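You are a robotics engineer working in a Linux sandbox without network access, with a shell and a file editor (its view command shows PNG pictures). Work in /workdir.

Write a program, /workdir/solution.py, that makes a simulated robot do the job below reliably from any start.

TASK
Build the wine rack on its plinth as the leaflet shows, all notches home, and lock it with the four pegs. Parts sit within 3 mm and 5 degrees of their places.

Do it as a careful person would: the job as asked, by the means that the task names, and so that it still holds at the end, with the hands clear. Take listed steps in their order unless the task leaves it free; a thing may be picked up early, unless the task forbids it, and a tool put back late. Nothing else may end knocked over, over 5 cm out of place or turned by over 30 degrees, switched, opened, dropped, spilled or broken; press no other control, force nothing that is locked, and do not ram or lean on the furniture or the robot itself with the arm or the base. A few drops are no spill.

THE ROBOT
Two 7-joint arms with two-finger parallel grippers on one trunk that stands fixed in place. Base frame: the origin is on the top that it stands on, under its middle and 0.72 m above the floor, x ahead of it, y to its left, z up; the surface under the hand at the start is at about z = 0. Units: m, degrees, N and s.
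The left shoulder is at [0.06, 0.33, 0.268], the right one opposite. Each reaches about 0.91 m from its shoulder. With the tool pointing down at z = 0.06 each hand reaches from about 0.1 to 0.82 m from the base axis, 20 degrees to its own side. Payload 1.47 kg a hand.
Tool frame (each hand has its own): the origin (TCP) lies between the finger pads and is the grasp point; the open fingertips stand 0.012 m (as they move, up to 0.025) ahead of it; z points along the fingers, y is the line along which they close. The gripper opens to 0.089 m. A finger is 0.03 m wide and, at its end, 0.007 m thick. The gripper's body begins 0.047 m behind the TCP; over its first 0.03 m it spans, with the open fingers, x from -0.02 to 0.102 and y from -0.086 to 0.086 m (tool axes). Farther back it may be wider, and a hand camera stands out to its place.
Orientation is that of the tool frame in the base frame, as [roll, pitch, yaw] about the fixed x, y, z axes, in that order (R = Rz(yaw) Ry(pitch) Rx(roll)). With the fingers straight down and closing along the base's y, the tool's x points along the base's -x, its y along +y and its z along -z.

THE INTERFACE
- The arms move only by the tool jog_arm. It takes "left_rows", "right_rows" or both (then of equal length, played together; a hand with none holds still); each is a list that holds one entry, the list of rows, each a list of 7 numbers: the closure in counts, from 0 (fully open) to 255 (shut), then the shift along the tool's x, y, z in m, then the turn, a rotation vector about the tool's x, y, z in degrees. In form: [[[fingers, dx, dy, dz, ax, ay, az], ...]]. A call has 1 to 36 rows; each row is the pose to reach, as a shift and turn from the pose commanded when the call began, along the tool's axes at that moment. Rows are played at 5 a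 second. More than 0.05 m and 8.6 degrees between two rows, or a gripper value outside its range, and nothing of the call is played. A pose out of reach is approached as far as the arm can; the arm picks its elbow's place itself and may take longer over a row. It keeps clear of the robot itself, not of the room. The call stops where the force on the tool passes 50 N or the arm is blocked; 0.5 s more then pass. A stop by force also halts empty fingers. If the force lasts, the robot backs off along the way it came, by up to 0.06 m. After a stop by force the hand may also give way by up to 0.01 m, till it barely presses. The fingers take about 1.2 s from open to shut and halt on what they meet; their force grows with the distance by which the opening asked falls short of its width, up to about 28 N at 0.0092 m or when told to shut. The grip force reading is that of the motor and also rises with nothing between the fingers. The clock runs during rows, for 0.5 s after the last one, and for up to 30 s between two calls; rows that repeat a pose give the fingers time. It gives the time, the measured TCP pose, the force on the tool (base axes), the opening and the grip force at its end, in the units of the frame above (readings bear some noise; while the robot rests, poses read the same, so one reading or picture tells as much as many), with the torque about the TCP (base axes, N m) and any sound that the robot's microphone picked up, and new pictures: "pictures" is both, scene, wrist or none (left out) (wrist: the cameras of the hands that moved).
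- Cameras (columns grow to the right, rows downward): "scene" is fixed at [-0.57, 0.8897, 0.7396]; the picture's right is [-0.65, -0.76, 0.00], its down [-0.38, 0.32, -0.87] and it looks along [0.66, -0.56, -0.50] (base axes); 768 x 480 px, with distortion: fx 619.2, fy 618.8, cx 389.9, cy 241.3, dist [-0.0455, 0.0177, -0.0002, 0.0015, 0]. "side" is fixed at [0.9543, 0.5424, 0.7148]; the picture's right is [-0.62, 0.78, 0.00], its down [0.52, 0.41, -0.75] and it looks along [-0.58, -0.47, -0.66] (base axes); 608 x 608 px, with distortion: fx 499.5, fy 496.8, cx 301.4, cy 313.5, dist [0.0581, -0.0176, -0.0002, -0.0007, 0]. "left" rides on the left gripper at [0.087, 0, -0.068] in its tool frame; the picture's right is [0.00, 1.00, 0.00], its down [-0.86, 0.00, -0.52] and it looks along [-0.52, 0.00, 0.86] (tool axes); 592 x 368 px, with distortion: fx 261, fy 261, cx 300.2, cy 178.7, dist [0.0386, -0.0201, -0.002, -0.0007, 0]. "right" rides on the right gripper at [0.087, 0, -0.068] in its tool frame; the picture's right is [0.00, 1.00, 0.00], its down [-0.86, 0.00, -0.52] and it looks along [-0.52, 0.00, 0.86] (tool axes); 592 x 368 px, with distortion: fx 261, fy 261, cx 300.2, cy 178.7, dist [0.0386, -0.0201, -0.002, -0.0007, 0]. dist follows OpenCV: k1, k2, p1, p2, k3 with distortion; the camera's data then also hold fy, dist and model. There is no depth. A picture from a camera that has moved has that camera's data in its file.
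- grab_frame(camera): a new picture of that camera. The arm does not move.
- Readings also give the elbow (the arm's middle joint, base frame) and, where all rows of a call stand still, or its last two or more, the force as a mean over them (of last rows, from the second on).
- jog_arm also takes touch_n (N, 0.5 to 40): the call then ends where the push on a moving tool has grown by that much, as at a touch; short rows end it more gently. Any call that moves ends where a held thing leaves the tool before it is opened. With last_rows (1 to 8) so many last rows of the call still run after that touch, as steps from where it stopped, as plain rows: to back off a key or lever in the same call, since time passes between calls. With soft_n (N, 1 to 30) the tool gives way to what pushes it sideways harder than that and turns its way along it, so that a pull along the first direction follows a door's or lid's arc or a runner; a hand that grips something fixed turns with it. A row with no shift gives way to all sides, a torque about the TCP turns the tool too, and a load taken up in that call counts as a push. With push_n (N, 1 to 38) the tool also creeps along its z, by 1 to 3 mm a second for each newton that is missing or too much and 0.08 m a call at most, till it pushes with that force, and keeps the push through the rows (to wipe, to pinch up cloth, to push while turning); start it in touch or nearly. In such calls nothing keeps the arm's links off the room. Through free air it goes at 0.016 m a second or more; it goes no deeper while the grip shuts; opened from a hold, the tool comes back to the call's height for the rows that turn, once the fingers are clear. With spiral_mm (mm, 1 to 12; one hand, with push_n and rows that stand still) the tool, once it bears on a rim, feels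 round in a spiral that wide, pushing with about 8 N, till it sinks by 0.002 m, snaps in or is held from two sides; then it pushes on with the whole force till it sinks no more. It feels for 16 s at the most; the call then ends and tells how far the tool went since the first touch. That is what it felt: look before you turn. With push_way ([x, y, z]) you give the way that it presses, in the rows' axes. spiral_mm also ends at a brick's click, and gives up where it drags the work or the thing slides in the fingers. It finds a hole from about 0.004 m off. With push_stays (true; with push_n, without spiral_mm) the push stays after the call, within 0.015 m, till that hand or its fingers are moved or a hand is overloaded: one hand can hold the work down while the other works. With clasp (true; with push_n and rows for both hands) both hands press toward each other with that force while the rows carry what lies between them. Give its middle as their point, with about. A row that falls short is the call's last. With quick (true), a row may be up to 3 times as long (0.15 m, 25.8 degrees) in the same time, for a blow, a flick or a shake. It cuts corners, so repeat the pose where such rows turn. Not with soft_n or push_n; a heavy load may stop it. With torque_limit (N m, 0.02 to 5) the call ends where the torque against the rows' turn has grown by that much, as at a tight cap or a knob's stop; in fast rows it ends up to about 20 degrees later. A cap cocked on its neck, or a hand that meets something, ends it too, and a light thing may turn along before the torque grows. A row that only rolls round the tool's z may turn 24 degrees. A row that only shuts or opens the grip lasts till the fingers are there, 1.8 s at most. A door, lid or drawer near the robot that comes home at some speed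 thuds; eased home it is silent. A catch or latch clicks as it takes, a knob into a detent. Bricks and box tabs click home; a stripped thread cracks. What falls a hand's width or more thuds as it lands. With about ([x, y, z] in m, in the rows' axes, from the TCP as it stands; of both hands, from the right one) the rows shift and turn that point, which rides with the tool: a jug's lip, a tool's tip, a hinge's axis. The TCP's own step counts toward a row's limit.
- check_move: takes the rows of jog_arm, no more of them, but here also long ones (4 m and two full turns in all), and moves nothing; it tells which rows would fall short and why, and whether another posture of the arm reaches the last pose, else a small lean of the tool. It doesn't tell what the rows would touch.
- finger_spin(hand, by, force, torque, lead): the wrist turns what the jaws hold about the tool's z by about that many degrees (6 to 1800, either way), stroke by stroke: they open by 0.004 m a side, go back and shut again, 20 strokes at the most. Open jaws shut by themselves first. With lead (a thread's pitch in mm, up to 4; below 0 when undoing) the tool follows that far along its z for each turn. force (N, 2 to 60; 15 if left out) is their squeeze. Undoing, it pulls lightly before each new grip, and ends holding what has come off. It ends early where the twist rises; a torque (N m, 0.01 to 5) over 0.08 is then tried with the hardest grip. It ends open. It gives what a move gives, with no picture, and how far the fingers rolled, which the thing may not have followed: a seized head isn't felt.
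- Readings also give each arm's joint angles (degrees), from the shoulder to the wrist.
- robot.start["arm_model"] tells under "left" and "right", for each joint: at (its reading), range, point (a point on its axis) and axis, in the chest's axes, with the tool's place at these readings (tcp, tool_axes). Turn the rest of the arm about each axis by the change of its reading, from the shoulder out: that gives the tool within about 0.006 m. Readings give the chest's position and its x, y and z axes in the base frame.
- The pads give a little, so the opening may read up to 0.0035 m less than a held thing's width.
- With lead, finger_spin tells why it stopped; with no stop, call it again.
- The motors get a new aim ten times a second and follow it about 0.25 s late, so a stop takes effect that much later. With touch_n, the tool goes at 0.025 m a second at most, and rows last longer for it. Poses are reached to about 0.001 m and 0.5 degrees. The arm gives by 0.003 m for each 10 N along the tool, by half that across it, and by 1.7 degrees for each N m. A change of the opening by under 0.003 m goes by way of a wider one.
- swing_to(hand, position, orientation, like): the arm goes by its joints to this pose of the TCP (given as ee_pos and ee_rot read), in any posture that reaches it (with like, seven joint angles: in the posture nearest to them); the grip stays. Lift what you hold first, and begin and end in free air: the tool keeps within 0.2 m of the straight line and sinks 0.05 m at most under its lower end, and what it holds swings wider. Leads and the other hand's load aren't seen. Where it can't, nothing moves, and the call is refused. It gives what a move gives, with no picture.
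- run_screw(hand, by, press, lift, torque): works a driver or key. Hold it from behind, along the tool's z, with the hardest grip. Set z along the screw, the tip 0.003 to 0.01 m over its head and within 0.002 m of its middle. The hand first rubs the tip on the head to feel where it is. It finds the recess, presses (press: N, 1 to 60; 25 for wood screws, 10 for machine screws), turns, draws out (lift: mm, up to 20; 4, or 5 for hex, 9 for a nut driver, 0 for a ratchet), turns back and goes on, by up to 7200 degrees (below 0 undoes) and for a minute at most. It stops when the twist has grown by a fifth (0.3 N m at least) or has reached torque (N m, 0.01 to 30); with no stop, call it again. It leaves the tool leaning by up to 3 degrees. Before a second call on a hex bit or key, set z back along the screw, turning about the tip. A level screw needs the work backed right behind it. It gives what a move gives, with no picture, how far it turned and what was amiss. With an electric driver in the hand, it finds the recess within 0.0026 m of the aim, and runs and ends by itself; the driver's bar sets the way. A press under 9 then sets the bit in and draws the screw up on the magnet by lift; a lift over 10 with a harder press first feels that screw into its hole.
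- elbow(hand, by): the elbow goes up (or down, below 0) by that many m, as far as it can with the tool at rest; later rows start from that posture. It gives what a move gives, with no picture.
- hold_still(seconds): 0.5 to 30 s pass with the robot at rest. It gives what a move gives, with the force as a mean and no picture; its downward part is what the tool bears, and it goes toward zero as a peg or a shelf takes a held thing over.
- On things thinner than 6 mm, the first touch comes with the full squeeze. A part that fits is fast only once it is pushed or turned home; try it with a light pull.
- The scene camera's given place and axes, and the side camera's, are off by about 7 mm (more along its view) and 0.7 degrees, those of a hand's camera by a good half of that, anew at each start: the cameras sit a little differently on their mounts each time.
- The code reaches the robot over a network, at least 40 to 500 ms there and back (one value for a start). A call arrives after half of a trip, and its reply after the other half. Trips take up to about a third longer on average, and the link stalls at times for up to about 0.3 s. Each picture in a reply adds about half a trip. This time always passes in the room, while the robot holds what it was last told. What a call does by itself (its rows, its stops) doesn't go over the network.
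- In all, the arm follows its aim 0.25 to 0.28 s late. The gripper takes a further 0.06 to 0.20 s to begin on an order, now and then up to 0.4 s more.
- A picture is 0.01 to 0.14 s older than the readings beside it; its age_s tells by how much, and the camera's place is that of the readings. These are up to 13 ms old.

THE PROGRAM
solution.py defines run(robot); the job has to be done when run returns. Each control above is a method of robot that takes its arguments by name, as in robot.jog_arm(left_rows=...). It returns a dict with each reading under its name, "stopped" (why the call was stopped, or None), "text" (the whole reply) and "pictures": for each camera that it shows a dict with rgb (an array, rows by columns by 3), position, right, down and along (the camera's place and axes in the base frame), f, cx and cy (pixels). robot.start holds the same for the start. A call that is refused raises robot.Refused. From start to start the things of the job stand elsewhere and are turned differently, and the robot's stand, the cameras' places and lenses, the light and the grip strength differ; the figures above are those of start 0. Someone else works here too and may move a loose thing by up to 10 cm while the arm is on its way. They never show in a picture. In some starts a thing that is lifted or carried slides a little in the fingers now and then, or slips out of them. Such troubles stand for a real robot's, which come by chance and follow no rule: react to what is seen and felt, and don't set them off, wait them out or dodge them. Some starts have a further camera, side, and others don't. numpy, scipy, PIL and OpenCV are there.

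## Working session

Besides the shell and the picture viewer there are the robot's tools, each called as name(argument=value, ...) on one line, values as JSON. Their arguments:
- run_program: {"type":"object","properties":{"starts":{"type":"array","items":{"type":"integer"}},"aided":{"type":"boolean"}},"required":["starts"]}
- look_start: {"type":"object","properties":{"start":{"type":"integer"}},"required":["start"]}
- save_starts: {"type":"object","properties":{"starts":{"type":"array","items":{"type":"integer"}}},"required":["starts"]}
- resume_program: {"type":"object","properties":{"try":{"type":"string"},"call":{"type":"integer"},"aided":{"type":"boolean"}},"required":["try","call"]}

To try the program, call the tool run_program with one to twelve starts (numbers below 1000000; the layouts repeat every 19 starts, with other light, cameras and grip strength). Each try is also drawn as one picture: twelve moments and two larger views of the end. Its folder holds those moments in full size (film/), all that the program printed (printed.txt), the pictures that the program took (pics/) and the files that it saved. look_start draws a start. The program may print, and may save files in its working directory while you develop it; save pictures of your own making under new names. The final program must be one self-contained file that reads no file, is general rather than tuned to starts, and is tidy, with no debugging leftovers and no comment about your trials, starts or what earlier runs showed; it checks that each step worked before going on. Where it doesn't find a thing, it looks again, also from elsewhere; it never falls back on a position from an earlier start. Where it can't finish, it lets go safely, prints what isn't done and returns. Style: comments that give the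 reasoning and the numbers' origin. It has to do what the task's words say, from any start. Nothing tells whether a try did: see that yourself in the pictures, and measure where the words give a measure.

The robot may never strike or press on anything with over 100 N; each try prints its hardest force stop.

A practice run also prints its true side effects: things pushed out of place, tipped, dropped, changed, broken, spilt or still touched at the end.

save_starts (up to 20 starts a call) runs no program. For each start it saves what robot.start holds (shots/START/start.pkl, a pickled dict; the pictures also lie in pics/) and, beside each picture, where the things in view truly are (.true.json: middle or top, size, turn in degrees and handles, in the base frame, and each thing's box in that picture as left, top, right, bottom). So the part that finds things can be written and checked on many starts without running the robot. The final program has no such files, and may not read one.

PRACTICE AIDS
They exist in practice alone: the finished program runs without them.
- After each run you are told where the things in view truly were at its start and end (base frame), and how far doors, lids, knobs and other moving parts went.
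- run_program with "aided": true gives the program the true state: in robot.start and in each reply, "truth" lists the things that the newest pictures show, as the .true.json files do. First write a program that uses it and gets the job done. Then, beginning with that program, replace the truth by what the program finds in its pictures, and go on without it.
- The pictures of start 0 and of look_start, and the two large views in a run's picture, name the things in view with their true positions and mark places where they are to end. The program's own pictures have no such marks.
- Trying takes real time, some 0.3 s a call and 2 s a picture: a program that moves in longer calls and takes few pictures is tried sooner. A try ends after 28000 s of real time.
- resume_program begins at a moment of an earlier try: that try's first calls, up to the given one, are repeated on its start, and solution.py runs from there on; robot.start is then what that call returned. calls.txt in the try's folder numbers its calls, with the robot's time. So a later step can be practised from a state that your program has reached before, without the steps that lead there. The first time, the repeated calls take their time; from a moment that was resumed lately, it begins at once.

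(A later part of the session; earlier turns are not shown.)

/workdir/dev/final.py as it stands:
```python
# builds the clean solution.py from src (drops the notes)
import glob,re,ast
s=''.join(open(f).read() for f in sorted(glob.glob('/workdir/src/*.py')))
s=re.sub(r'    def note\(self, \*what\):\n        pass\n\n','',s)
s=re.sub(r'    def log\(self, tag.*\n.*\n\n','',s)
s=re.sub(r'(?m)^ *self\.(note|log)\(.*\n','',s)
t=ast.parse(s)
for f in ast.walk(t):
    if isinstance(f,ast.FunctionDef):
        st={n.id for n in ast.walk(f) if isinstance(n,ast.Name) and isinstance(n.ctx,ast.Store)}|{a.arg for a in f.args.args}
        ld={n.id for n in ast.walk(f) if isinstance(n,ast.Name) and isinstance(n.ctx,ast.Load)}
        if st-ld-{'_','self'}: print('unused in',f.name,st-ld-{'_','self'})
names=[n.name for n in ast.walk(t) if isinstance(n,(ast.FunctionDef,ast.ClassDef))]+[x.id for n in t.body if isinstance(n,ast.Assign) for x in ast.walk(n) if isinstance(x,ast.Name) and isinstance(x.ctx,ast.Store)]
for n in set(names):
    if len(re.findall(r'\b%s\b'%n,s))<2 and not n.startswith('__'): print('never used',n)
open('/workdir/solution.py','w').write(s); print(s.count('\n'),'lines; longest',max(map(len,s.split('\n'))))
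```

```bash
cd /workdir && cat src/30_shapes.py src/55_find.py
```

```text
# ---------------------------------------------------------------- the things
# All sizes were measured in rectified close-ups from the hand cameras. A wooden part has x along it, y across
# its thickness and z up, with the origin in the middle of its lower side.

THICK = 0.014
NOTCH_WIDTH, NOTCH_DEPTH = 0.0146, 0.0105
RAIL_SPAN, SIDE_SPAN = 0.148, 0.065  # from the middle to the notches, on a rail and on the short parts
PLINTH_TOP, GROOVE_FLOOR = 0.021, 0.013
HOLDER_FLOOR = 0.006
PEG_SHAFT, PEG_HEAD, PEG_RADIUS = 0.040, 0.014, 0.009
LEAFLET_UP = np.array([0, 0.5, 0.866])


def line_marks(a, b, face, other_face, step):
    """Marks along a straight edge: rows of point, direction and the normals of the two faces that meet there."""
    a, b = np.array(a, float), np.array(b, float)
    count = max(2, round(np.linalg.norm(b - a) / step))
    return [np.r_[a + (b - a) * (i + 0.7) / (count + 0.4), unit(b - a), face, other_face] for i in range(count)]


def prism_marks(outline, y0, y1, step):
    """Marks on the edges of an outline in x and z (counter-clockwise) that is drawn out from y0 to y1."""
    corners = np.array([(x, 0.0, z) for x, z in outline])
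    normals = np.cross(Y, unit(np.roll(corners, -1, 0) - corners))
    marks = []
    for a, b, normal, before in zip(corners, np.roll(corners, -1, 0), normals, np.roll(normals, 1, 0)):
        marks += line_marks(a + y0 * Y, b + y0 * Y, normal, -Y, step)
        marks += line_marks(a + y1 * Y, b + y1 * Y, normal, Y, step)
        if normal @ before < 0.9:  # a real corner, not a facet of a curve
            marks += line_marks(a + y0 * Y, a + y1 * Y, normal, before, min(step, (y1 - y0) / 3))
    return marks


def box_marks(box, step):
    x0, x1, y0, y1, z0, z1 = box
    return prism_marks([(x0, z0), (x1, z0), (x1, z1), (x0, z1)], y0, y1, step)


def hole_marks(x, y, z, radius=0.004):
    outward = [np.array([math.cos(a), math.sin(a), 0]) for a in np.arange(8) * np.pi / 4]
    return [np.r_[np.array([x, y, z]) + radius * d, np.cross(Z, d), Z, -d] for d in outward]


class Shape:
    """A kind of thing: its colour, marks on its edges for the cameras, and boxes that fill it."""

    def __init__(self, name, colour, marks, boxes):
        self.name, self.colour, self.marks = name, colour, np.array(marks)
        self.boxes = np.array(boxes, float).reshape(-1, 3, 2)
        self.low, self.high = self.boxes[..., 0].min(0), self.boxes[..., 1].max(0)
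        self.middle, self.bounds = (self.low + self.high) / 2, np.c_[self.low, self.high]

    def marks_from(self, eye):
        return self.marks[(((eye - self.marks[:, :3])[:, None] * self.marks[:, 6:].reshape(-1, 2, 3)).sum(2) > 0).any(1)]

    def distance(self, points):
        """Distance of points in the shape's own frame from it, below zero inside."""
        over = np.maximum(self.boxes[..., 0] - points[..., None, :], points[..., None, :] - self.boxes[..., 1])
        return (np.linalg.norm(np.maximum(over, 0), axis=-1) + np.minimum(over.max(-1), 0)).min(-1)

    def telling(self):
        """The part with only those marks that tell its top from its bottom."""
        flipped = self.marks[:, :6] * (1, 1, -1, 1, 1, -1) + self.high[2] * np.eye(6)[2]
        near = np.linalg.norm(self.marks[:, None, :3] - flipped[:, :3], axis=-1) < 0.005
        alike = abs(self.marks[:, 3:6] @ flipped[:, 3:].T) > 0.9
        return Shape(self.name, self.colour, self.marks[~(near & alike).any(1)], self.boxes)

    def balls(self):
        """Balls (x, y, z, radius) that stand for the part while it is carried."""
        xs = np.linspace(self.low[0] + 0.006, self.high[0] - 0.006, round(self.high[0] / 0.009))
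        zs = np.linspace(0.006, self.high[2] - 0.006, round(self.high[2] / 0.02) + 1)
        points = np.array([(x, 0, z) for x in xs for z in zs])
        points = points[self.distance(points) < 0]
        return np.c_[points, np.full(len(points), THICK / 2)]


class Peg(Shape):
    """Round about z, with the origin under the head and the tip toward -z."""

    OUTLINE = np.array([(0, -0.0395), (0.0024, -0.0395), (0.0036, -0.030), (0.0036, 0), (PEG_RADIUS, 0),
                        (PEG_RADIUS, 0.0115), (0.0065, PEG_HEAD), (0, PEG_HEAD)])  # radius and height

    def __init__(self):
        head = [(-x, x, -y, y, 0, z) for x, y, z in ((0.0084, 0.0032, 0.0115), (0.0032, 0.0084, 0.0115),
                                                     (0.0063, 0.0063, 0.0115), (0.0046, 0.0046, PEG_HEAD))]
        super().__init__("peg", "yellow", [], [(-0.0025, 0.0025, -0.0025, 0.0025, -PEG_SHAFT, 0)] + head)

    def marks_from(self, eye):
        """A round thing's outline moves with the eye: two lines along shaft and head, and stretches of the rims."""
        toward = unit(eye * (1, 1, 0))
        side, marks = np.cross(Z, toward), []
        if np.linalg.norm(eye[:2]) > 0.3 * abs(eye[2]):  # seen end on, the lines shrink to nothing
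            for ((r0, z0), (r1, z1)), s in itertools.product(self.OUTLINE[[[1, 2], [2, 3], [4, 5]]], (side, -side)):
                marks += line_marks(r0 * s + z0 * Z, r1 * s + z1 * Z, toward, unit(s - 0.5 * toward), 0.003)
        normals = unit(np.diff(self.OUTLINE, axis=0)[:, ::-1] * (1, -1))
        for i in (1, 4, 5, 6):
            for angle in np.linspace(0, 2 * np.pi, 8 if i == 1 else 18, endpoint=False):
                section = np.array([toward * math.cos(angle) + side * math.sin(angle), Z])
                point, faces = self.OUTLINE[i] @ section, normals[i - 1:i + 1] @ section
                if np.prod(faces @ (eye - point)) < 0:  # one face shows and the other does not
                    marks.append(np.r_[point, np.cross(Z, section[0]), faces.ravel()])
        return np.reshape(marks, (-1, 12))

    def balls(self):
        return np.array([(0, 0, 0.007, 0.009)] + [(0, 0, z, 0.0037) for z in np.linspace(-0.036, -0.004, 6)])


def wooden_part(name, colour, half, height, span, below, above, bevel=False, scallops=(), holes=False):
    """A board of the kit, from its half length and height and what is cut into it."""
    a, b = span - NOTCH_WIDTH / 2, span + NOTCH_WIDTH / 2
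    lower = [(a, 0), (a, NOTCH_DEPTH), (b, NOTCH_DEPTH), (b, 0)] if below else []
    upper = [(b, height), (b, height - NOTCH_DEPTH), (a, height - NOTCH_DEPTH), (a, height)] if above else []
    end = [(half, 0), (half, height - 0.010), (half - 0.0118, height)] if bevel else [(half, 0), (half, height)]
    right = lower + end + upper
    radius, rim = 0.0408, 0.0353  # a scallop is 70.6 mm wide and 20.3 mm deep
    arcs = [(c + x, height - 0.0203 + radius - math.sqrt(radius ** 2 - x * x))
            for c in scallops for x in np.linspace(rim, -rim, 7)]
    marks = prism_marks(right + arcs + [(-x, z) for x, z in right[::-1]], -THICK / 2, THICK / 2, 0.008)
    web = (NOTCH_DEPTH * below, height - NOTCH_DEPTH * above)
    pieces = [(-a, a, 0, height - 0.020 * bool(scallops))]
    for s in (-1, 1):
        pieces += [(*sorted((s * a, s * b)), *web), (*sorted((s * b, s * half)), 0, height - 0.005 * bevel)]
        if scallops:
            pieces += [(*sorted((s * x0, s * x1)), 0, z) for x0, x1, z in
                       ((0.0353, 0.0538, height), (0.025, 0.064, 0.032), (0.1244, a, height), (0.114, a, 0.032))]
        if holes:
            marks += hole_marks(s * span, 0, web[1])
    return Shape(name, colour, marks, [(x0, x1, -THICK / 2, THICK / 2, z0, z1) for x0, x1, z0, z1 in pieces])


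def plinth_shape():
    """x runs along the rails. The grooves are 15 x 181 mm."""
    marks = box_marks((-0.178, 0.178, -0.104, 0.104, 0, PLINTH_TOP), 0.012)
    boxes = [(-0.178, 0.178, -0.104, 0.104, 0, GROOVE_FLOOR), (-0.1404, 0.1404, -0.104, 0.104, 0, PLINTH_TOP)]
    for s in (-1, 1):
        boxes += [(*sorted((s * 0.1556, s * 0.178)), -0.104, 0.104, 0, PLINTH_TOP),
                  (-0.178, 0.178, *sorted((s * 0.0906, s * 0.104)), 0, PLINTH_TOP)]
        for t in (-1, 1):
            x, y = s * RAIL_SPAN, t * 0.0906
            marks += line_marks((x - 0.0076, y, PLINTH_TOP), (x + 0.0076, y, PLINTH_TOP), Z, -t * Y, 0.005)
    return Shape("plinth", "yellow", marks, boxes)


def leaflet_shape():
    """A 423 x 305 mm board that leans back (toward +y) at 60 degrees from its lower edge, on a foot."""
    up = LEAFLET_UP
    face, half, top = np.cross(X, up), 0.2115 * X, 0.305 * up
    marks = line_marks(-half, half, face, -up, 0.02) + line_marks(top - half, top + half, face, up, 0.02)
    marks += line_marks(half, top + half, face, X, 0.02) + line_marks(-half, top - half, face, -X, 0.02)
    boxes = [(-0.212, 0.212, z * 0.577, 0.192 - 0.13 * z, z, z + 0.0102) for z in np.arange(26) * 0.0102]
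    return Shape("leaflet", "white", marks, boxes)


def bench_shape():
    """The table (1.30 x 0.78 m) with the wall and its moulding at its +x end and the 0.15 m partition on its +y side.

    Behind the partition there is another table, whose things are lower than it."""
    marks = line_marks((-0.65, -0.391, 0), (0.65, -0.391, 0), Z, -Y, 0.04)
    marks += line_marks((-0.65, 0.391, 0), (0.65, 0.391, 0), Z, Y, 0.04)
    marks += line_marks((-0.65, -0.391, 0), (-0.65, 0.391, 0), Z, -X, 0.04)
    marks += line_marks((0.65, -0.391, 0), (0.65, 0.391, 0), Z, X, 0.04)
    return Shape("bench", "table", marks, [(-0.65, 0.65, -0.391, 0.391, -0.2, 0), (-0.65, 0.66, 0.391, 0.41, 0, 0.15),
                                           (0.70, 1.0, -2, 2, -0.2, 2), (0.675, 1.0, -2, 2, 0.22, 0.34),
                                           (-0.65, 0.66, 0.41, 1.0, -0.2, 0.0)])


def holder_shape(name, slots, pitch, lug_at, lug_top):
    """A plate with two rows of lugs (16 mm wide, at y = +-lug_at) between which parts stand."""
    half, side = (slots - 1) * pitch / 2 + 0.016, lug_at + 0.008
    boxes = [(-half, half, -side, side, 0, HOLDER_FLOOR)]
    walls = [-half] + [(i - (slots - 1) / 2) * pitch + s * 0.0082 for i in range(slots) for s in (-1, 1)] + [half]
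    boxes += [(x0, x1, y - 0.008, y + 0.008, HOLDER_FLOOR, lug_top)
              for x0, x1 in zip(walls[::2], walls[1::2]) for y in (-lug_at, lug_at)]
    marks = box_marks(boxes[0], 0.015) + [m for b in boxes[1:] for m in box_marks(b, 0.02) if m[2] > lug_top - 1e-6]
    return Shape(name, "grey", marks, boxes)


RUNNER = wooden_part("runner", "red", 0.090, 0.030, SIDE_SPAN, False, True)
PANEL = wooden_part("side panel", "red", 0.090, 0.106, SIDE_SPAN, True, True)
BAR = wooden_part("top bar", "brown", 0.090, 0.034, SIDE_SPAN, True, False, bevel=True, holes=True)
RAIL = wooden_part("rail", "yellow", 0.172, 0.044, RAIL_SPAN, True, True, scallops=(0.0891, 0, -0.0891), holes=True)
PEG, PLINTH, LEAFLET, BENCH = Peg(), plinth_shape(), leaflet_shape(), bench_shape()
BLOCK = Shape("peg block", "grey", box_marks((-0.1, 0.1, -0.014, 0.014, 0, 0.032), 0.012),
              [(-0.1, 0.1, -0.014, 0.014, 0, 0.032)])
HOLDERS = (holder_shape("rail holder", 6, 0.042, 0.092, 0.017), holder_shape("bar holder", 4, 0.042, 0.042, 0.014),
           holder_shape("panel holder", 4, 0.052, 0.042, 0.028))
LAYERS = (RUNNER, RAIL, PANEL, RAIL, PANEL, RAIL, BAR)  # steps 2 to 8 of the leaflet, two parts each


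class Body:
    """One thing in the room. Once it is built in, it has the plinth as its base and moves with that."""

    def __init__(self, shape, where, base=None):
        self.shape, self.base, self.pose = shape, base, where

    @property
    def pose(self):
        return self.on_base if self.base is None else self.base.pose @ self.on_base

    @pose.setter
    def pose(self, where):
        self.on_base = where if self.base is None else inverse(self.base.pose) @ where

    @property
    def middle(self):
        return apply(self.pose, self.shape.middle)

    def distance(self, points):
        return self.shape.distance(apply(inverse(self.pose), points))

    def __str__(self):
        return "%s at (%.3f, %.3f, %.3f)" % (self.shape.name, *self.middle)


# ---------------------------------------------------------------- finding things from scratch

class Map:
    """Level slices through a box of the room, on which the pictures are laid and averaged.

    What really lies at a slice's height falls on the same place in all pictures; all else is smeared."""

    UNSEEN = 0.3

    def __init__(self, frame, half, cell):
        self.cell, self.shape = cell, tuple(8 * math.ceil(h / cell / 4) for h in half[::-1])
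        self.frame = frame @ shift(*((1 - np.array(self.shape[::-1])) * cell / 2))
        rows, columns = np.indices(np.array(self.shape) // 8 + 2) * 8 - 4.5
        self.coarse = np.stack([columns * cell, rows * cell, 0 * rows], -1)

    def slice(self, views, images, masks, z, unseen=UNSEEN):
        total, count = np.full(self.shape, 0.3 * unseen, np.float32), np.full(self.shape, 0.3, np.float32)
        for view, image, mask in zip(views, images, masks):
            pixels = view.project(self.coarse + z * Z, self.frame)[0].astype(np.float32)
            pixels = np.ascontiguousarray(cv2.resize(pixels, None, fx=8, fy=8)[8:-8, 8:-8])
            seen = cv2.remap(mask, pixels, None, cv2.INTER_NEAREST)
            total += seen * cv2.remap(image, pixels, None, cv2.INTER_LINEAR)
            count += seen
        return total / count

    def place(self, row, column, yaw=0.0):
        return self.frame @ flat(column * self.cell, row * self.cell, 0, yaw)


def rim_probes(shape, cell):
    """Pairs of points just inside and outside a thing's rim as seen from above, at the height of its top there."""
    if shape is LEAFLET:  # its rim is that of the slanted board
        rim = [(s * 0.2115, h, s, 0) for s in (-1, 1) for h in np.linspace(0.02, 0.285, 10)]
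        rim += [(x, 0.1525 + s * 0.1525, 0, s) for s in (-1, 1) for x in np.linspace(-0.19, 0.19, 12)]
        points, outward = np.moveaxis(np.reshape(rim, (-1, 2, 2)) @ np.array([X, LEAFLET_UP]), 1, 0)
        return points - 0.012 * outward, points + 0.018 * outward
    lows, highs, low, high = shape.boxes[..., 0], shape.boxes[..., 1], shape.low[:2], shape.high[:2]
    inner, outer = [], []
    for axis, side in itertools.product((0, 1), (-1, 1)):
        length = (high - low)[1 - axis]
        for along in np.linspace(-1, 1, round(math.sqrt(length / 0.0004))) * (length / 2 - 1.6 * cell):
            point, out = (low + high) / 2, side * np.eye(2)[axis]
            point[1 - axis] += along
            point += out * ((high - low) / 2 - 1.6 * cell)
            under = ((lows[:, :2] <= point) & (point <= highs[:, :2])).all(1)
            if under.any():
                inner.append((*point, highs[under, 2].max()))
                outer.append((*(point + out * 3.8 * cell), highs[under, 2].max()))
    return np.array(inner), np.array(outer)


def upright_candidates(shape, views, frame, half, known, count):
    """The likeliest poses of an upright thing within a rectangle, best first, with their scores (1 would be perfect)."""
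    cell = {LEAFLET: 0.006, PLINTH: 0.005, **{holder: 0.004 for holder in HOLDERS}}.get(shape, 0.0025)
    inner, outer = rim_probes(shape, cell)
    middle = shape.middle * (1, 1, 0)
    probes = np.vstack([inner, outer]) - middle
    span = np.linalg.norm(probes[:, :2], axis=1).max()
    area = Map(frame, np.array(half) + span + 2 * cell, cell)
    raised = 0.003 * (shape in LAYERS)  # a part stands on the table or 6 mm higher, in a holder
    heights, level = np.unique(np.round((probes[:, 2] + raised) / (3 * cell)) * 3 * cell, return_inverse=True)
    images, masks = [v.lit(shape.colour) for v in views], [v.mask_without(known, 0.001) for v in views]
    volume = np.array([area.slice(views, images, masks, z) for z in heights])
    likely = volume[np.unique(level[:len(inner)])].max(0) > (0.25 if shape in HOLDERS else 0.35)
    border = math.ceil(span / cell) + 1
    rows, columns = np.array(np.nonzero(likely[border:-border, border:-border])) + border
    starts, values = rows * area.shape[1] + columns, volume.ravel()
    best, best_yaw = np.zeros(len(rows)), np.zeros(len(rows))
    for yaw in np.arange(0, 360 if shape is LEAFLET else 180, math.degrees(2.4 * cell / span)):
        steps = np.round(apply(turn(Z, yaw), probes)[:, :2] / cell).astype(int)
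        steps = (level * area.shape[0] + steps[:, 1]) * area.shape[1] + steps[:, 0]
        hopeful = np.flatnonzero(values.take(starts[:, None] + steps[:len(inner):6]).mean(1) > 0.3)
        found = values.take(starts[hopeful, None] + steps)
        score = found[:, :len(inner)].mean(1) - found[:, len(inner):].mean(1)
        better = hopeful[score > best[hopeful]]
        best[better], best_yaw[better] = score[score > best[hopeful]], yaw
    out = []
    while len(out) < count and len(best) and best.max() > 0.15:
        i = best.argmax()
        where = area.place(rows[i], columns[i], best_yaw[i])
        out.append((shift(z=raised) @ where @ shift(*-middle), best[i]))
        local = apply(turn(Z, -best_yaw[i]), np.c_[columns - columns[i], rows - rows[i], 0 * rows] * cell)
        best[(abs(local[:, :2]) < abs(probes[:, :2]).max(0)).all(1)] = 0
    return out


def tumbled_candidates(shape, views, frame, half, known, random):
    """The likeliest poses of a part that may stand, lean or lie anyhow, best first, with their scores.

    A point in space speaks for the part where the pictures show its colour and no known thing explains that, and
    against it where one shows another colour. Random poses are then jogged toward the points that speak for it."""
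    area = Map(frame, half, 0.004)
    images, floors = [], []
    for view in views:
        floor, explained = expected(view, known, shape.colour)
        likely, fresh = view.colour(shape.colour), 1 - cv2.dilate(explained, np.ones((5, 5)))
        images.append(fresh * np.minimum(2 * likely, 1) - 2 * np.maximum(1 - 4 * likely, 0))
        floors.append(np.where(view.clear, floor, np.inf))
    top = 0.12 + max(b.middle[2] for b in known if b.shape in LAYERS + (PLINTH,))
    volume = np.array([area.slice(views, images, [np.uint8(floor < z) for floor in floors], z, -0.2)
                       for z in np.arange(0, top, area.cell)])
    volume = np.pad(volume, 1, constant_values=-4)
    for body in known:  # nothing can be inside another thing
        relation = inverse(body.pose) @ area.frame @ shift(*[-area.cell] * 3)
        ends = apply(inverse(relation), box_corners(body.shape.bounds[None])[0])[:, ::-1] / area.cell
        block = tuple(map(slice, *np.clip([ends.min(0), ends.max(0) + 1], 0, volume.shape).astype(int)))
        if body.shape in KIT and body.shape is not LEAFLET:
            volume[block][body.shape.distance(apply(relation, np.mgrid[block].T[..., ::-1] * area.cell)).T < 0] = -4
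    hot = np.argwhere(volume > 0.25)[:, ::-1] * area.cell
    if len(hot) < 100:
        return []
    probes = random.uniform(shape.low, shape.high, (600, 3))
    probes = probes[shape.distance(probes) < 0][:250] - shape.middle

    def score(centres, turns):
        cells = (centres[:, None] + probes @ turns.transpose(0, 2, 1)) / area.cell + 0.5
        return volume.take(np.ravel_multi_index(cells.astype(int).T[::-1], volume.shape, "clip")).mean(0)

    a, b = hot[random.integers(len(hot), size=(2, 40000))]
    pairs = np.flatnonzero(abs(np.linalg.norm(b - a, axis=1) / shape.high[0] - 1.2) < 0.8)[:6000]
    along = unit(b - a)[pairs]
    across = unit(np.cross(along, random.normal(size=along.shape)))
    centres, turns = (a + b)[pairs] / 2, np.stack([along, across, np.cross(along, across)], -1)
    scores = score(centres, turns)
    for number in range(90):  # ever fewer poses take ever smaller steps, in the ways that the shape leaves unsure
        keep = np.argsort(-scores)[:max(300, int(2000 * 0.94 ** number))]
        centres, turns, scores = centres[keep], turns[keep], scores[keep]
        steps = random.normal(size=(len(keep), 6)) * (random.random((len(keep), 6)) < 0.4) * 0.98 ** number
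        steps *= np.r_[0.02, 0.005, 0.008, 0.012 / shape.high[2], 0.02 / shape.high[0], 0.008 / shape.high[0]]
        trial = centres + np.einsum("nij,nj->ni", turns, steps[:, :3]), turns @ Rotation.from_rotvec(steps[:, 3:]).as_matrix()
        found = score(*trial)
        better = found > scores
        centres[better], turns[better], scores[better] = trial[0][better], trial[1][better], found[better]
    out, taken = [], np.empty((0, len(probes), 3))
    for i in np.argsort(-scores):
        where = area.frame @ pose(centres[i] - area.cell, turns[i])
        if len(out) < 40 and (np.linalg.norm(taken - apply(where, probes), axis=2).mean(1) > 0.005).all():
            taken = np.vstack([taken, apply_all([where, where @ turn(Z, 180)], probes)])  # both ends are alike
            out.append((where @ shift(*-shape.middle), scores[i]))
    return out


def find_bench(views):
    """The rectangle that holds the most table top and the least green or floor, turned so that green lies where
    the partition and the wall are."""
    area = Map(shift(0.45, 0, 0), (1.4, 1.4), 0.01)
    masks = [v.clear for v in views]
    green = area.slice(views, [v.colour("green") for v in views], masks, 0, 0)
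    top = area.slice(views, [sum(v.colour(c) for c in ("table", "yellow", "red")) for v in views], masks, 0, 0)
    size, best = area.shape[0], (0, None)
    for yaw in range(0, 180, 2):
        turned = cv2.getRotationMatrix2D(((size - 1) / 2,) * 2, yaw, 1)
        sums = cv2.blur(cv2.warpAffine(top - 3 * green, turned, (size, size)), (131, 79))  # half the floor is pale
        _, score, _, at = cv2.minMaxLoc(sums)
        if score > best[0]:
            column, row = cv2.invertAffineTransform(turned) @ (*at, 1)
            best = score, area.place(row, column, yaw)
    if best[0] < 0.25:
        return None
    beyond = np.array([(x, 0.44, 0) for x in np.linspace(-0.6, 0.6, 25)] + [(0.72, y, 0) for y in np.linspace(-0.35, 0.35, 15)])
    return max((best[1], best[1] @ turn(Z, 180)),
               key=lambda t: sample(green, apply(inverse(area.frame) @ t, beyond)[:, :2] / area.cell).mean())


def peg_candidates(views, frame, half, known):
    """Pegs may lie, lean or stand on either end, so a head is sought first, as a yellow ball, and then the shaft's way from it."""
    area = Map(frame, np.array(half) + 0.02, 0.0025)
    images, heights = [v.colour("yellow") for v in views], np.arange(0.009, 0.056, 0.007)
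    # A yellow thing, or the leaflet's drawing of one, misleads from any height; others hide only what is lower.
    alike = [b for b in known if b.shape.colour == "yellow" or b.shape is LEAFLET]
    masks = [v.mask_without(alike, 0.002) & [v.mask_without(known, 0, z + 0.002) for z in heights] for v in views]
    radius = np.hypot(*np.mgrid[-7:8, -7:8]) * area.cell
    disc, ring = radius < 0.0075, (radius > 0.0125) & (radius < 0.0175)
    kernel = (disc / disc.sum() - ring / ring.sum()).astype(np.float32)
    heads = np.array([cv2.filter2D(area.slice(views, images, level, z, 0.1), -1, kernel)
                      for z, level in zip(heights, zip(*masks))])
    score = heads.max(0)
    peaks = np.argwhere((score > 0.25) & (score == cv2.dilate(score, np.ones((9, 9)))))
    ways = np.array([(math.cos(a) * math.cos(b), math.sin(a) * math.cos(b), math.sin(b))
                     for b in np.radians(np.arange(-88, 89, 8)) for a in np.arange(0, 6.28, 0.12 / math.cos(b))])
    out = []
    for row, column in sorted(peaks, key=lambda at: -score[tuple(at)])[:16]:
        head = apply(area.place(row, column), heights[heads[:, row, column].argmax()] * Z)
        if any(body.distance(head[None])[0] < 0.002 for body in known):
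            continue
        shafts = head + ways[:, None] * np.linspace(0.014, 0.042, 8)[:, None]
        total, count, level = 0.0, 0.6, abs(shafts[..., 2:] - heights).argmin(-1)
        for view, image, mask in zip(views, images, masks):
            pixels, (middle, depth) = view.project(shafts)[0], view.project(head[None])
            seen = mask.take(np.ravel_multi_index((level, *np.moveaxis(pixels + 0.5, -1, 0)[::-1].astype(int)), mask.shape, "clip"))
            seen = seen * (np.linalg.norm(pixels - middle, axis=-1) > 0.011 * view.focal[0] / depth)
            total, count = total + seen * sample(image, pixels), count + seen
        merit = (total / count).mean(1) - 20 * np.maximum(-0.002 - shafts[:, -1, 2], 0)  # no tip under the table
        for body in known:
            if body.distance(head[None])[0] < 0.045:
                inside = body.distance(shafts).min(1) < -0.003
                standing = (ways[:, 2] < -0.99) * (body.shape is BLOCK)  # in a hole of the block, with its shaft unseen
                merit = np.where(inside, 0.6 * standing, merit)
        way = ways[merit.argmax()]
        across = unit(np.cross(Z, way))
        where = pose(head + 0.0065 * way, np.c_[across, np.cross(-way, across), -way])
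        out.append((where, min(merit.max(), score[row, column])))
    return sorted(out, key=lambda item: -item[1])
```

```bash
cd /workdir && cp -r src src_028 && python3 dev/final.py && python3 -c "import ast;ast.parse(open('solution.py').read())" && grep -n "note\|self.log" solution.py; cat dev/x_common.py dev/x_build.py dev/x_inject.py dev/x_multi.py
```

```text
unused in sink {'stopped'}
unused in wiggle {'stopped'}
unused in set_down {'stopped'}
never used run
2514 lines; longest 149

import pickle,time,os,traceback
def desc(T):
    e=Rotation.from_matrix(T[:3,:3]).as_euler('xyz',degrees=True); return '(%.1f %.1f %.1f | %.2f %.2f %.2f)'%(*T[:3,3]*1000,*e)
LOG=open('log.txt','w',buffering=1)
def fmt(x):
    if isinstance(x,np.ndarray): return desc(x) if x.shape==(4,4) else np.array2string(x,precision=4,suppress_small=True)
    if isinstance(x,(float,np.floating)): return '%.3f'%x
    if isinstance(x,(tuple,list)): return '['+' '.join(fmt(a) for a in x)+']'
    return str(x)
class Counted:
    def __init__(s,r,n=0):
        s.r=r; s.n=n; s.Refused=r.Refused; s.start=dict(r.start)
    def __getattr__(s,name):
        if name.startswith('__'): raise AttributeError(name)
        f=getattr(s.r,name)
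        def call(**kw):
            s.n+=1; return f(**kw)
        return call
def note(self,*w): LOG.write('%6.1f #%d %s\n'%(self.last['clock'],self.robot.n,' '.join(fmt(x) for x in w)))
Watcher.note=note
_trouble=Trouble.__init__
def _tinit(self,*a): LOG.write('       TROUBLE %s\n'%a); _trouble(self,*a)
Trouble.__init__=_tinit
os.makedirs('views',exist_ok=True)
_look=Watcher.look
def look(self,hand):
    v=_look(self,hand); v.n=self.robot.n; v.hand=hand
    d={k:x for k,x in v.__dict__.items() if k not in('camera','smooth','_cells','free')}; d['free']=cv2.imencode('.png',v.free)[1]
    c=v.camera; d['cam']=(c.error,c.table,c.mount); d['bodies']=[(b.shape.name,b.pose) for b in self.bodies if b.shape.colour]
    d['last']={k:x for k,x in self.last.items() if k not in('pictures','text','arm_model')}
    d['held']={h:x and (self.bodies.index(x[0]),x[1]) for h,x in self.held.items()}
    pickle.dump(d,open('views/%03d.pkl'%v.n,'wb')); return v
Watcher.look=look
SHAPES={s.name:s for s in list(KIT)+[BENCH]}
class _P(pickle.Pickler):
    def __init__(s,f): super().__init__(f); s.objs=[]
    def persistent_id(s,o):
        if isinstance(o,Shape): return ('s',o.name)
        if isinstance(o,Place): return ('p',o.number)
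        if isinstance(o,(Body,Camera)):
            if not any(o is x for x in s.objs): s.objs.append(o)
            return (type(o).__name__,[o is x for x in s.objs].index(True))
class _U(pickle.Unpickler):
    def __init__(s,f): super().__init__(f); s.objs={}
    def persistent_load(s,p):
        if p[0]=='s': return SHAPES[p[1]]
        if p[0]=='p': return PLACES[p[1]]
        c=globals()[p[0]]; return s.objs.setdefault(p[1],c.__new__(c))
SKIP=('robot','arms','arm_balls','fixed','barred','views','last')
def checkpoint(w):
    os.makedirs('cp',exist_ok=True)
    d={k:x for k,x in w.__dict__.items() if k not in SKIP}; d['last']={k:x for k,x in w.last.items() if k not in('pictures','arm_model')}
    with open('cp/%03d.pkl'%w.robot.n,'wb') as f:
        p=_P(f); p.dump(d); i=0
        while i<len(p.objs): p.dump(p.objs[i].__dict__); i+=1
    w.note('== checkpoint',len(w.built),'cpu',round(time.process_time()))
def restore(w,path):
    with open(path,'rb') as f:
        u=_U(f); d=u.load(); i=0
        while i<len(u.objs): x=u.load(); u.objs[i].__dict__.update(x); i+=1
    w.__dict__.update(d); w.views=[]; return w
def begin(robot,resume):
    if resume:
        r=Counted(robot,resume[1]); r.start=dict(pickle.load(open('/workdir/runs/%s/start.pkl'%resume[0],'rb')))
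    else: r=Counted(robot)
    pickle.dump({k:x for k,x in r.start.items() if k!='pictures'},open('start.pkl','wb'))
    w=Builder(r)
    if resume: restore(w,'/workdir/runs/%s/cp/%03d.pkl'%tuple(resume))
    else: w.survey()
    return w
RESUME=None
_advance=Builder.advance
def advance(self):
    checkpoint(self); return _advance(self)
Builder.advance=advance
def run(robot):
    w=begin(robot,RESUME)
    try: w.build()
    except Trouble as e: print('GAVE UP',e)
    checkpoint(w); w.finish()
    print(len(w.built),w.last['clock'],round(time.process_time()))

# drops the load at a random point of some carries
import random
CHANCE={'peg':0.45}
def let_fall(w,hand):
    w.note('## DROP',hand,w.held[hand][0].shape.name,w.tool(hand)@w.held[hand][1])
    print('DROP',w.held[hand][0].shape.name,(w.tool(hand)@w.held[hand][1])[:3,3].round(3))
    g=w.gap(hand); w.step(hand,gap=g+0.012,rest=1); w.step(hand,gap=0,rest=1)
    if w.held[hand]:
        w.step(hand,gap=g+0.012,rest=1); w.step(hand,shift(z=-0.04)); w.step(hand,gap=0,rest=1)
_follow=Mover.follow
def follow(self,hand,way):
    rnd=self.__dict__.setdefault('rnd',random.Random(int(1e4*self.robot.start['left_ee_pos'][0])+self.robot.n))
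    load=self.held[hand]
    if load and not self.__dict__.get('dropped')==len(self.built) and rnd.random()<CHANCE.get(load[0].shape.name,0.3):
        self.dropped=len(self.built)
        at=min(max(rnd.uniform(-0.25,1.15),0),1)*(len(way)-1); i=int(at)
        part=way[:i+1]+([way[i]+(way[i+1]-way[i])*(at-i)] if at>i else [])
        _follow(self,hand,part); let_fall(self,hand)
        way=[part[-1]]+way[i+1:]
    _follow(self,hand,way)
Mover.follow=follow
# someone has moved a thing: the belief is put elsewhere instead
_adv2=Builder.advance
def advance(self):
    rnd=self.__dict__.setdefault('rnd',random.Random(int(1e4*self.robot.start['left_ee_pos'][0])+self.robot.n))
    if not self.lost and not any(self.held.values()) and not self.__dict__.get('moved') and rnd.random()<0.08:
        for b in self.loose(self.open_places()[0].shape):
            for _ in range(30):
                T=shift(rnd.uniform(-.07,.07),rnd.uniform(-.07,.07))@b.pose@turn(b.pose[2,:3],rnd.uniform(-20,20))
                if b.pose[2,3]<0.004 or b.shape is PEG:
                    if self.gaps(apply_all([T],b.shape.balls[:,:3]),b.shape.balls[:,3],(b,self.bench))[0]>0.01:
                        self.note('## MOVED',b,T); print('MOVED',b); b.pose=T; self.moved=True; break
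            if self.__dict__.get('moved'): break
    return _adv2(self)
Builder.advance=advance
RESUMES=[('022_start35',69),('022_start36',76),('022_start48',112),('022_start47',556),('022_start34',512),('022_start37',67)]
UNTIL={'022_start35':2,'022_start36':1,'022_start48':3}
def which(robot):
    best=None
    for r,n in RESUMES:
        w=Builder.__new__(Builder); restore(w,'/workdir/runs/%s/cp/%03d.pkl'%(r,n))
        d=sum(np.linalg.norm(np.subtract(w.last[h+'_ee_pos'],robot.start[h+'_ee_pos'])) for h in HANDS)
        if best is None or d<best[0]: best=d,(r,n)
    print(best); return best[1]
_advance=Builder.advance
class Done(Exception): pass
def advance(self):
    checkpoint(self)
    if len(self.built)>=self.until: raise Done()
    return _advance(self)
Builder.advance=advance
def wall(w):
    B=w.bench.pose
    for z in (0.5,0.28):
      for y in (0.1,0.0,0.2,-0.1):
        for roll in (90,-90,0,180):
            T=B@shift(0.60,y,z)@turn(Y,90)@turn(Z,roll)
            q=w.arms['left'].posture(T)
            if q is None or w.clearance('left',q)[0]<0.025: continue
            try: w.go('left',q)
            except Trouble: continue
            w.step('left',gap=0.0,rest=1); s=w.step('left',shift(z=0.12),pace=0.004,touch_n=2)
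            print(z,s,apply(inverse(B)@w.tool('left'),(0,0,tip_ahead(0))),w.force('left')); w.step('left',shift(z=-0.06)); break
        else: continue
        break
def run(robot):
    R=which(robot); w=begin(robot,R); w.until=UNTIL.get(R[0],99)
    if R[0]=='022_start37': return wall(w)
    try: w.build()
    except Trouble as e: print('GAVE UP',e)
    except Done: return print('done so far')
    checkpoint(w); w.finish()
    print(len(w.built),w.last['clock'],round(time.process_time()))
```

run_program(starts=[93,94])

```text
start 93: the program ran to its end; ended at 1330 s after 814 calls; force stops 0; side effects: none; picture: runs/029_start93/film.png
truly, at the start (base frame, m): rack plinth middle [0.513, -0.281, 0.011], turned 157.0 degrees; notched runner middle [0.216, -0.565, 0.021], turned -90.0 degrees; notched runner middle [0.142, -0.537, 0.015], turned -80.0 degrees; scalloped rail middle [0.224, 0.14, 0.028], turned -90.0 degrees; scalloped rail middle [0.266, 0.14, 0.028], turned -90.0 degrees; side panel middle [0.469, -0.487, 0.059], turned 0.0 degrees; side panel middle [0.469, -0.539, 0.059], turned 0.0 degrees; scalloped rail middle [0.308, 0.14, 0.028], turned -90.0 degrees; scalloped rail middle [0.35, 0.14, 0.028], turned -90.0 degrees; side panel middle [0.469, -0.591, 0.059], turned 0.0 degrees; side panel middle [0.469, -0.643, 0.059], turned 0.0 degrees; scalloped rail middle [0.392, 0.14, 0.028], turned -90.0 degrees; scalloped rail middle [0.434, 0.14, 0.028], turned -90.0 degrees; dark top bar middle [0.3, -0.565, 0.023], turned -90.0 degrees; dark top bar middle [0.611, -0.695, 0.017], turned -6.0 degrees; locking peg middle [0.165, -0.314, 0.007], turned 44.0 degrees
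truly, at the end (base frame, m): rack plinth middle [0.513, -0.281, 0.011], turned 157.0 degrees; notched runner middle [0.648, -0.34, 0.028], turned 67.0 degrees; notched runner middle [0.376, -0.222, 0.028], turned 67.0 degrees; scalloped rail middle [0.485, -0.34, 0.152], turned 156.0 degrees; scalloped rail middle [0.537, -0.221, 0.26], turned 157.0 degrees; side panel middle [0.647, -0.34, 0.098], turned -114.0 degrees; side panel middle [0.376, -0.222, 0.206], turned 66.0 degrees; scalloped rail middle [0.537, -0.221, 0.152], turned -24.0 degrees; scalloped rail middle [0.485, -0.34, 0.26], turned 157.0 degrees; side panel middle [0.647, -0.34, 0.206], turned -114.0 degrees; side panel middle [0.376, -0.221, 0.098], turned -114.0 degrees; scalloped rail middle [0.538, -0.222, 0.044], turned -24.0 degrees; scalloped rail middle [0.486, -0.341, 0.044], turned -24.0 degrees; dark top bar middle [0.375, -0.221, 0.278], turned 66.0 degrees; dark top bar middle [0.647, -0.339, 0.278], turned 66.0 degrees; locking peg middle [0.402, -0.162, 0.282], turned 44.0 degrees
Setback: the rail at (0.513, -0.072, 0.279) slipped out of the right hand
Setback: the rail at (0.350, 0.141, 0.090) slipped out of the right hand
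Setback: the rail at (0.268, 0.139, 0.102) slipped out of the right hand
The rack is built and pegged.

start 94: the program ran to its end; ended at 1123 s after 667 calls; force stops 0; side effects: none; picture: runs/029_start94/film.png
truly, at the start (base frame, m): rack plinth middle [0.443, -0.165, 0.011], turned -168.0 degrees; notched runner middle [0.839, 0.154, 0.015], turned 135.0 degrees; notched runner middle [0.692, 0.115, 0.021], turned 90.0 degrees; scalloped rail middle [0.726, -0.59, 0.028], turned 90.0 degrees; scalloped rail middle [0.684, -0.59, 0.028], turned 90.0 degrees; side panel middle [0.481, 0.037, 0.059], turned 180.0 degrees; side panel middle [0.481, 0.089, 0.059], turned 180.0 degrees; scalloped rail middle [0.642, -0.59, 0.028], turned 90.0 degrees; scalloped rail middle [0.872, -0.462, 0.022], turned -111.0 degrees; side panel middle [0.481, 0.141, 0.059], turned 180.0 degrees; side panel middle [0.481, 0.193, 0.059], turned 180.0 degrees; scalloped rail middle [0.558, -0.59, 0.028], turned 90.0 degrees; scalloped rail middle [0.476, -0.568, 0.022], turned 94.0 degrees; dark top bar middle [0.65, 0.115, 0.023], turned 90.0 degrees; dark top bar middle [0.615, 0.26, 0.017], turned 160.0 degrees; locking peg middle [0.685, -0.062, 0.007], turned 33.0 degrees
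truly, at the end (base frame, m): rack plinth middle [0.443, -0.165, 0.011], turned -168.0 degrees; notched runner middle [0.588, -0.135, 0.028], turned 102.0 degrees; notched runner middle [0.298, -0.195, 0.028], turned 102.0 degrees; scalloped rail middle [0.457, -0.229, 0.152], turned 12.0 degrees; scalloped rail middle [0.43, -0.101, 0.152], turned 12.0 degrees; side panel middle [0.298, -0.195, 0.098], turned -78.0 degrees; side panel middle [0.588, -0.135, 0.098], turned 102.0 degrees; scalloped rail middle [0.457, -0.229, 0.26], turned 12.0 degrees; scalloped rail middle [0.431, -0.102, 0.26], turned -168.0 degrees; side panel middle [0.589, -0.135, 0.206], turned -78.0 degrees; side panel middle [0.299, -0.195, 0.206], turned 102.0 degrees; scalloped rail middle [0.457, -0.229, 0.044], turned 12.0 degrees; scalloped rail middle [0.43, -0.101, 0.044], turned 12.0 degrees; dark top bar middle [0.299, -0.196, 0.278], turned 102.0 degrees; dark top bar middle [0.589, -0.136, 0.278], turned -79.0 degrees; locking peg middle [0.602, -0.199, 0.282], turned -153.0 degrees
The rack is built and pegged.
```

```bash
cd /workdir; cat dev/log.sh; cat dev/tr.py; grep -n "DROP\|TROUBLE" runs/028_start90/log.txt | cut -c1-200
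```

```text
#!/bin/bash
# log.sh run [from-call] : log without the survey
awk -v n=${2:-0} '{c=$2; sub("#","",c)} /found/ && !on {next} /checkpoint/ {on=1} c+0>=n || /TROUBLE/' /workdir/runs/$1/log.txt | cut -c1-${3:-200}
# dev: truth bodies and logs
import json,glob,pickle,sys,numpy as np
sys.path.insert(0,'/workdir/dev')
import k
from k import *
SH={'dark top bar':BAR,'notched runner':RUNNER,'rack plinth':PLINTH,'scalloped rail':RAIL,'side panel':PANEL}
def things(s):
    seen={}
    for f in glob.glob(f'/workdir/shots/{s%19}/pics/*.true.json'):
        for t in json.load(open(f))['things']: seen[(t['name'],tuple(t['centre']))]=t
    return list(seen.values())
def truth(s):
    tr=things(s); out=[]
    for t in tr:
        if t['name'] in SH:
            sh=SH[t['name']]; c=t['centre']; out.append(Body(sh,flat(c[0],c[1],c[2]-t['size'][2]/2,t['yaw'])))
    p=np.array([t['centre'] for t in tr if t['name']=='side panel']).mean(0); famB=[t['yaw'] for t in tr if t['name']=='side panel'][0]!=0
    T=flat(p[0],p[1],0,180*famB)@shift(-0.469,0.365,0)
    out+=[Body(BENCH,T@flat(0.336,-0.05,0,-90)),Body(LEAFLET,T@flat(0.526,0.3335,0,-90)),Body(BLOCK,T@flat(0.213,-0.05,0,90)),
      Body(HOLDERS[0],T@flat(0.329,0.34,0,0)),Body(HOLDERS[1],T@flat(0.279,-0.365,0,0)),Body(HOLDERS[2],T@flat(0.469,-0.365,0,90))]
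    return out
class Fake:
    Refused=RuntimeError
    def __init__(s,start): s.start=start
def mover(s,cls=None): return (cls or Mover)(Fake(pickle.load(open(f'/workdir/shots/{s%19}/start.pkl','rb'))))
def load(s,files=None):
    m=mover(s); cams={h:Camera() for h in HANDS}; views=[]
    for f in files or [f'/workdir/runs/006_start{s}/log.pkl']:
      for l in pickle.load(open(f,'rb')):
        h,r,p=l[:3]; m.last=r; n=len(m.arm_balls[h][1])
        v=View(p,cams[h],m.tool(h),m.gap(h),np.vstack([m.fixed,m.balls_now(other(h)),m.balls_now(h)[:n-6]])); v.hand=h; v.tag=l[3] if len(l)>3 else ''; v.rgb=p['rgb']; views.append(v)
    for h in HANDS:
        vs=[v for v in views if v.hand==h]
        if vs: cams[h].learn_table(vs)
    return m,cams,views
def show(v,bodies,sc=2,allb=None,mask=True):
    im=cv2.resize(v.rgb[...,::-1] if hasattr(v,'rgb') else (v.smooth>>8).astype(np.uint8)[...,::-1],None,fx=sc,fy=sc,interpolation=cv2.INTER_CUBIC)
    if mask:
        cs=cv2.findContours(cv2.resize(v.clear,None,fx=sc,fy=sc,interpolation=0),cv2.RETR_LIST,cv2.CHAIN_APPROX_NONE)[0]; cv2.drawContours(im,cs,-1,(255,100,0),1)
    for b in bodies:
        o=Outline(v,b,allb or bodies)
        if len(o.marks)<1: continue
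        o.measure(3); w,sure=o.wanted(np.zeros(12),0.7)
        for p,s_ in zip(v.project(o.marks[:,:3],b.pose)[0],sure):
            cv2.circle(im,tuple(int(x) for x in ((p+0.5)*sc-0.5)*16),12 if sc<3 else 20,(0,255,0) if s_>0.5 else (255,0,255),-1,cv2.LINE_AA,4)
    return im
def sheet(ims,cols,out='/workdir/v/a.png'):
    h=max(i.shape[0] for i in ims); w=max(i.shape[1] for i in ims)
    ims=[cv2.copyMakeBorder(i,0,h-i.shape[0],0,w-i.shape[1],0) for i in ims]
    while len(ims)%cols: ims.append(ims[0]*0)
    cv2.imwrite(out,np.vstack([np.hstack(ims[k:k+cols]) for k in range(0,len(ims),cols)]))
def desc(T):
    e=Rotation.from_matrix(T[:3,:3]).as_euler('xyz',degrees=True); return '(%.1f %.1f %.1f | %.2f %.2f %.2f)'%(*T[:3,3]*1000,*e)
def orth(v,T,ur,vr,s=4,grid=10,gain=1.0,gam=1.0):
    U,V=np.meshgrid(np.arange(ur[0],ur[1],1/s),np.arange(vr[1],vr[0],-1/s))
    q=v.project(np.stack([U,V,0*U],-1)/1000,T)[0].astype(np.float32)
    im=cv2.remap((v.rgb if hasattr(v,'rgb') else (v.smooth>>8).astype(np.uint8))[...,::-1].copy(),q[...,0],q[...,1],cv2.INTER_CUBIC)
    im=np.clip(255*(im/255.*gain)**gam,0,255).astype(np.uint8); ov=im.copy()
    for a in range(int(np.ceil(ur[0]/grid))*grid,ur[1],grid):
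        x=int(round((a-ur[0])*s));cv2.line(ov,(x,0),(x,9999),(255,255,0),1);cv2.putText(im,str(a),(x+2,10),0,0.35,(255,255,255),1)
    for a in range(int(np.ceil(vr[0]/grid))*grid,vr[1],grid):
        y=int(round((vr[1]-a)*s));cv2.line(ov,(0,y),(9999,y),(255,255,0),1);cv2.putText(im,str(a),(2,y-2),0,0.35,(255,255,255),1)
    return cv2.addWeighted(im,0.8,ov,0.2,0)
def load0():
    m,cams,views=load(0,['runs/006_start0/log.pkl','runs/003_start0/log.pkl','runs/004_start0/log.pkl']); B=truth(0)
    P,E=pickle.load(open('/workdir/dev/fit0.pkl','rb'))
    for b,(n,T) in zip(B,P): b.pose=T
    for h in HANDS: cams[h].error=E[h]
    return m,cams,views,B
def edge_errors(pairs,shapes,far=0.3):
    # pairs: (view, bodies)
    acc={}
    for v,B in pairs:
        for b in B:
            if b.shape not in shapes: continue
            o=Outline(v,b,B)
            if len(o.marks)<4: continue
            o.measure(3); w,sure=o.wanted(np.zeros(12),1.5)
            for mk,r,wi,si in zip(o.marks,o.rows,w,sure):
                if np.linalg.norm(apply(b.pose,mk[:3])-v.eye)>far or si<0.4: continue
                p=mk[:3].copy(); d=mk[3:6]; sg=np.where(p<0,-1,1); sg[2]=1
                p=p*sg; d=d*sg; ax=np.argmax(abs(d))
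                key=(b.shape.name,'xyz'[ax] if abs(d[ax])>0.999 else 'o',*[(int(round(p[i]*1e3)) if i!=ax else -1) if abs(d[ax])>0.999 else int(round(p[i]*100))*10 for i in range(3)])
                acc.setdefault(key,[]).append(np.r_[r[:3]*sg/1000,wi])
    for key in sorted(acc):
        A=np.array(acc[key])
        if len(A)<12: continue
        N=A[:,:3].T@A[:,:3]+np.eye(3)*0.02*len(A); x=np.linalg.solve(N,A[:,:3].T@A[:,3])
        print(key,len(A),x.round(2),'rms %.2f'%np.std(A[:,3]-A[:,:3]@x))
SHAPES={s.name:s for s in list(KIT)+[BENCH]}
def lay(s): return [Body(SHAPES[n],T) for n,T in pickle.load(open(f'/workdir/dev/lay/{s%19}.pkl','rb'))]
import functools,os
@functools.lru_cache
def pic_files(d):
    ns=sorted(int(os.path.basename(f)[:-4]) for f in glob.glob(d+'/views/*.pkl'))
    fs=sorted((f for f in glob.glob(d+'/pics/*.png') if not os.path.basename(f).startswith('000')),key=lambda f:int(os.path.basename(f).split('_')[0]))
    return dict(zip(ns[::-1],fs[::-1]))
def loadview(d,n,cams=None):
    import os
    x=pickle.load(open(f'{d}/views/{n:03d}.pkl','rb')); v=View.__new__(View); v.__dict__.update({k:y for k,y in x.items() if k!='clear'})
    f=pic_files(d)[n]; v.rgb=cv2.imread(f)[...,::-1].copy()
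    v.smooth=cv2.GaussianBlur(v.rgb.astype(np.uint16)*256,(0,0),0.7); v._cells=None
    v.free=cv2.imdecode(x['free'],0) if 'free' in x else 255*np.unpackbits(x['clear'])[:v.rgb.shape[0]*v.rgb.shape[1]].reshape(v.rgb.shape[:2])
    if cams is not None and v.hand in cams: v.camera=cams[v.hand]
    else:
        v.camera=Camera(); v.camera.error,v.camera.table,m=x['cam']; v.camera.given=[m]; v.camera.known=True
        if cams is not None: cams[v.hand]=v.camera
    v.B=[Body(SHAPES[n_],T) for n_,T in x['bodies']]
    return v
def loadrun(d,ns=None):
    cams={}; ns=ns or sorted(pic_files(d))
    return [loadview(d,n,cams) for n in ns[::-1]][::-1]
def crop(v,p,half=40,sc=4,bodies=(),allb=None):
    im=show(v,bodies,sc,allb,mask=False); c=v.project(np.array([p]))[0][0]*sc
    im=cv2.getRectSubPix(im,(2*half*sc,2*half*sc),tuple(map(float,c))); cv2.putText(im,'#%s'%getattr(v,'n',''),(4,14),0,0.5,(0,255,255),1); return im

def top(B,S=260,x0=-0.15,y0=0.85,W=1.7,H=1.25):
    im=np.full((int(H*S),int(W*S),3),255,np.uint8)
    px=lambda p:np.c_[(y0-p[:,1])*S,(H+x0-p[:,0])*S]
    col={'yellow':(40,190,230),'red':(40,60,200),'brown':(40,60,90),'grey':(150,150,150),'white':(230,210,190),'table':(215,230,240)}
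    for b in sorted(B,key=lambda b:(b.shape is not BENCH,b.shape.colour!='grey',b.shape is not PLINTH,b.shape is PEG)):
        for i,c in enumerate(apply(b.pose,box_corners(b.shape.boxes))):
            cc=col[b.shape.colour] if b.shape is not PEG else (255,0,0)
            if b.shape is BENCH and i: cc=(120,200,120)
            if b.shape is BENCH and i==3: continue
            cv2.fillConvexPoly(im,cv2.convexHull((px(c)*16).astype(np.int32)),cc,cv2.LINE_AA,4)
    for y in (.33,-.33):
        c=tuple(px(np.array([[.06,y]]))[0].astype(int).tolist()); cv2.circle(im,c,int(.055*S),(0,0,0),-1); cv2.circle(im,c,int(.71*S),(0,0,0),1)
    cv2.circle(im,tuple(px(np.array([[0,0.]]))[0].astype(int).tolist()),int(.06*S),(0,0,0),-1)
    return im

class _P(pickle.Pickler):
    def __init__(s,f): super().__init__(f); s.objs=[]
    def persistent_id(s,o):
        if isinstance(o,Shape): return ('s',o.name)
        if isinstance(o,Place): return ('p',o.number)
        if isinstance(o,(Body,Camera)):
            if not any(o is x for x in s.objs): s.objs.append(o)
            return (type(o).__name__,[o is x for x in s.objs].index(True))
class _U(pickle.Unpickler):
    def __init__(s,f): super().__init__(f); s.objs={}
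    def persistent_load(s,p):
        if p[0]=='s': return SHAPES[p[1]]
        if p[0]=='p': return PLACES[p[1]]
        c=globals()[p[0]]; return s.objs.setdefault(p[1],c.__new__(c))
SKIP=('robot','arms','arm_balls','fixed','barred','views','last')
def checkpoint(w):
    os.makedirs('cp',exist_ok=True)
    d={k:x for k,x in w.__dict__.items() if k not in SKIP}; d['last']={k:x for k,x in w.last.items() if k not in('pictures','arm_model')}
    with open('cp/%03d.pkl'%w.robot.n,'wb') as f:
        p=_P(f); p.dump(d); i=0
        while i<len(p.objs): p.dump(p.objs[i].__dict__); i+=1
    w.note('== checkpoint',len(w.built),'cpu',round(time.process_time()))
def restore(w,path):
    with open(path,'rb') as f:
        u=_U(f); d=u.load(); i=0
        while i<len(u.objs): x=u.load(); u.objs[i].__dict__.update(x); i+=1
    w.__dict__.update(d); w.views=[]; return w

def cp(d,n,cls=None):
    w=(cls or Builder)(Fake(pickle.load(open(f'/workdir/runs/{d}/start.pkl','rb')))); w.robot.n=n
    return restore(w,f'/workdir/runs/{d}/cp/{n:03d}.pkl')
178: 312.2 #196 ## DROP left rail (431.6 86.6 69.9 | 0.00 -0.23 -155.00)
179:       TROUBLE the rail at (0.431, 0.087, 0.092) slipped out of the left hand
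319:       TROUBLE the rail does not go in
365:       TROUBLE the rail does not go in
367:       TROUBLE no place to put the rail down
369:       TROUBLE no place to put the rail down
371:       TROUBLE no place to put the rail down
373:       TROUBLE no place to put the rail down
375:       TROUBLE no place to put the rail down
377:       TROUBLE no place to put the rail down
379:       TROUBLE no place to put the rail down
```

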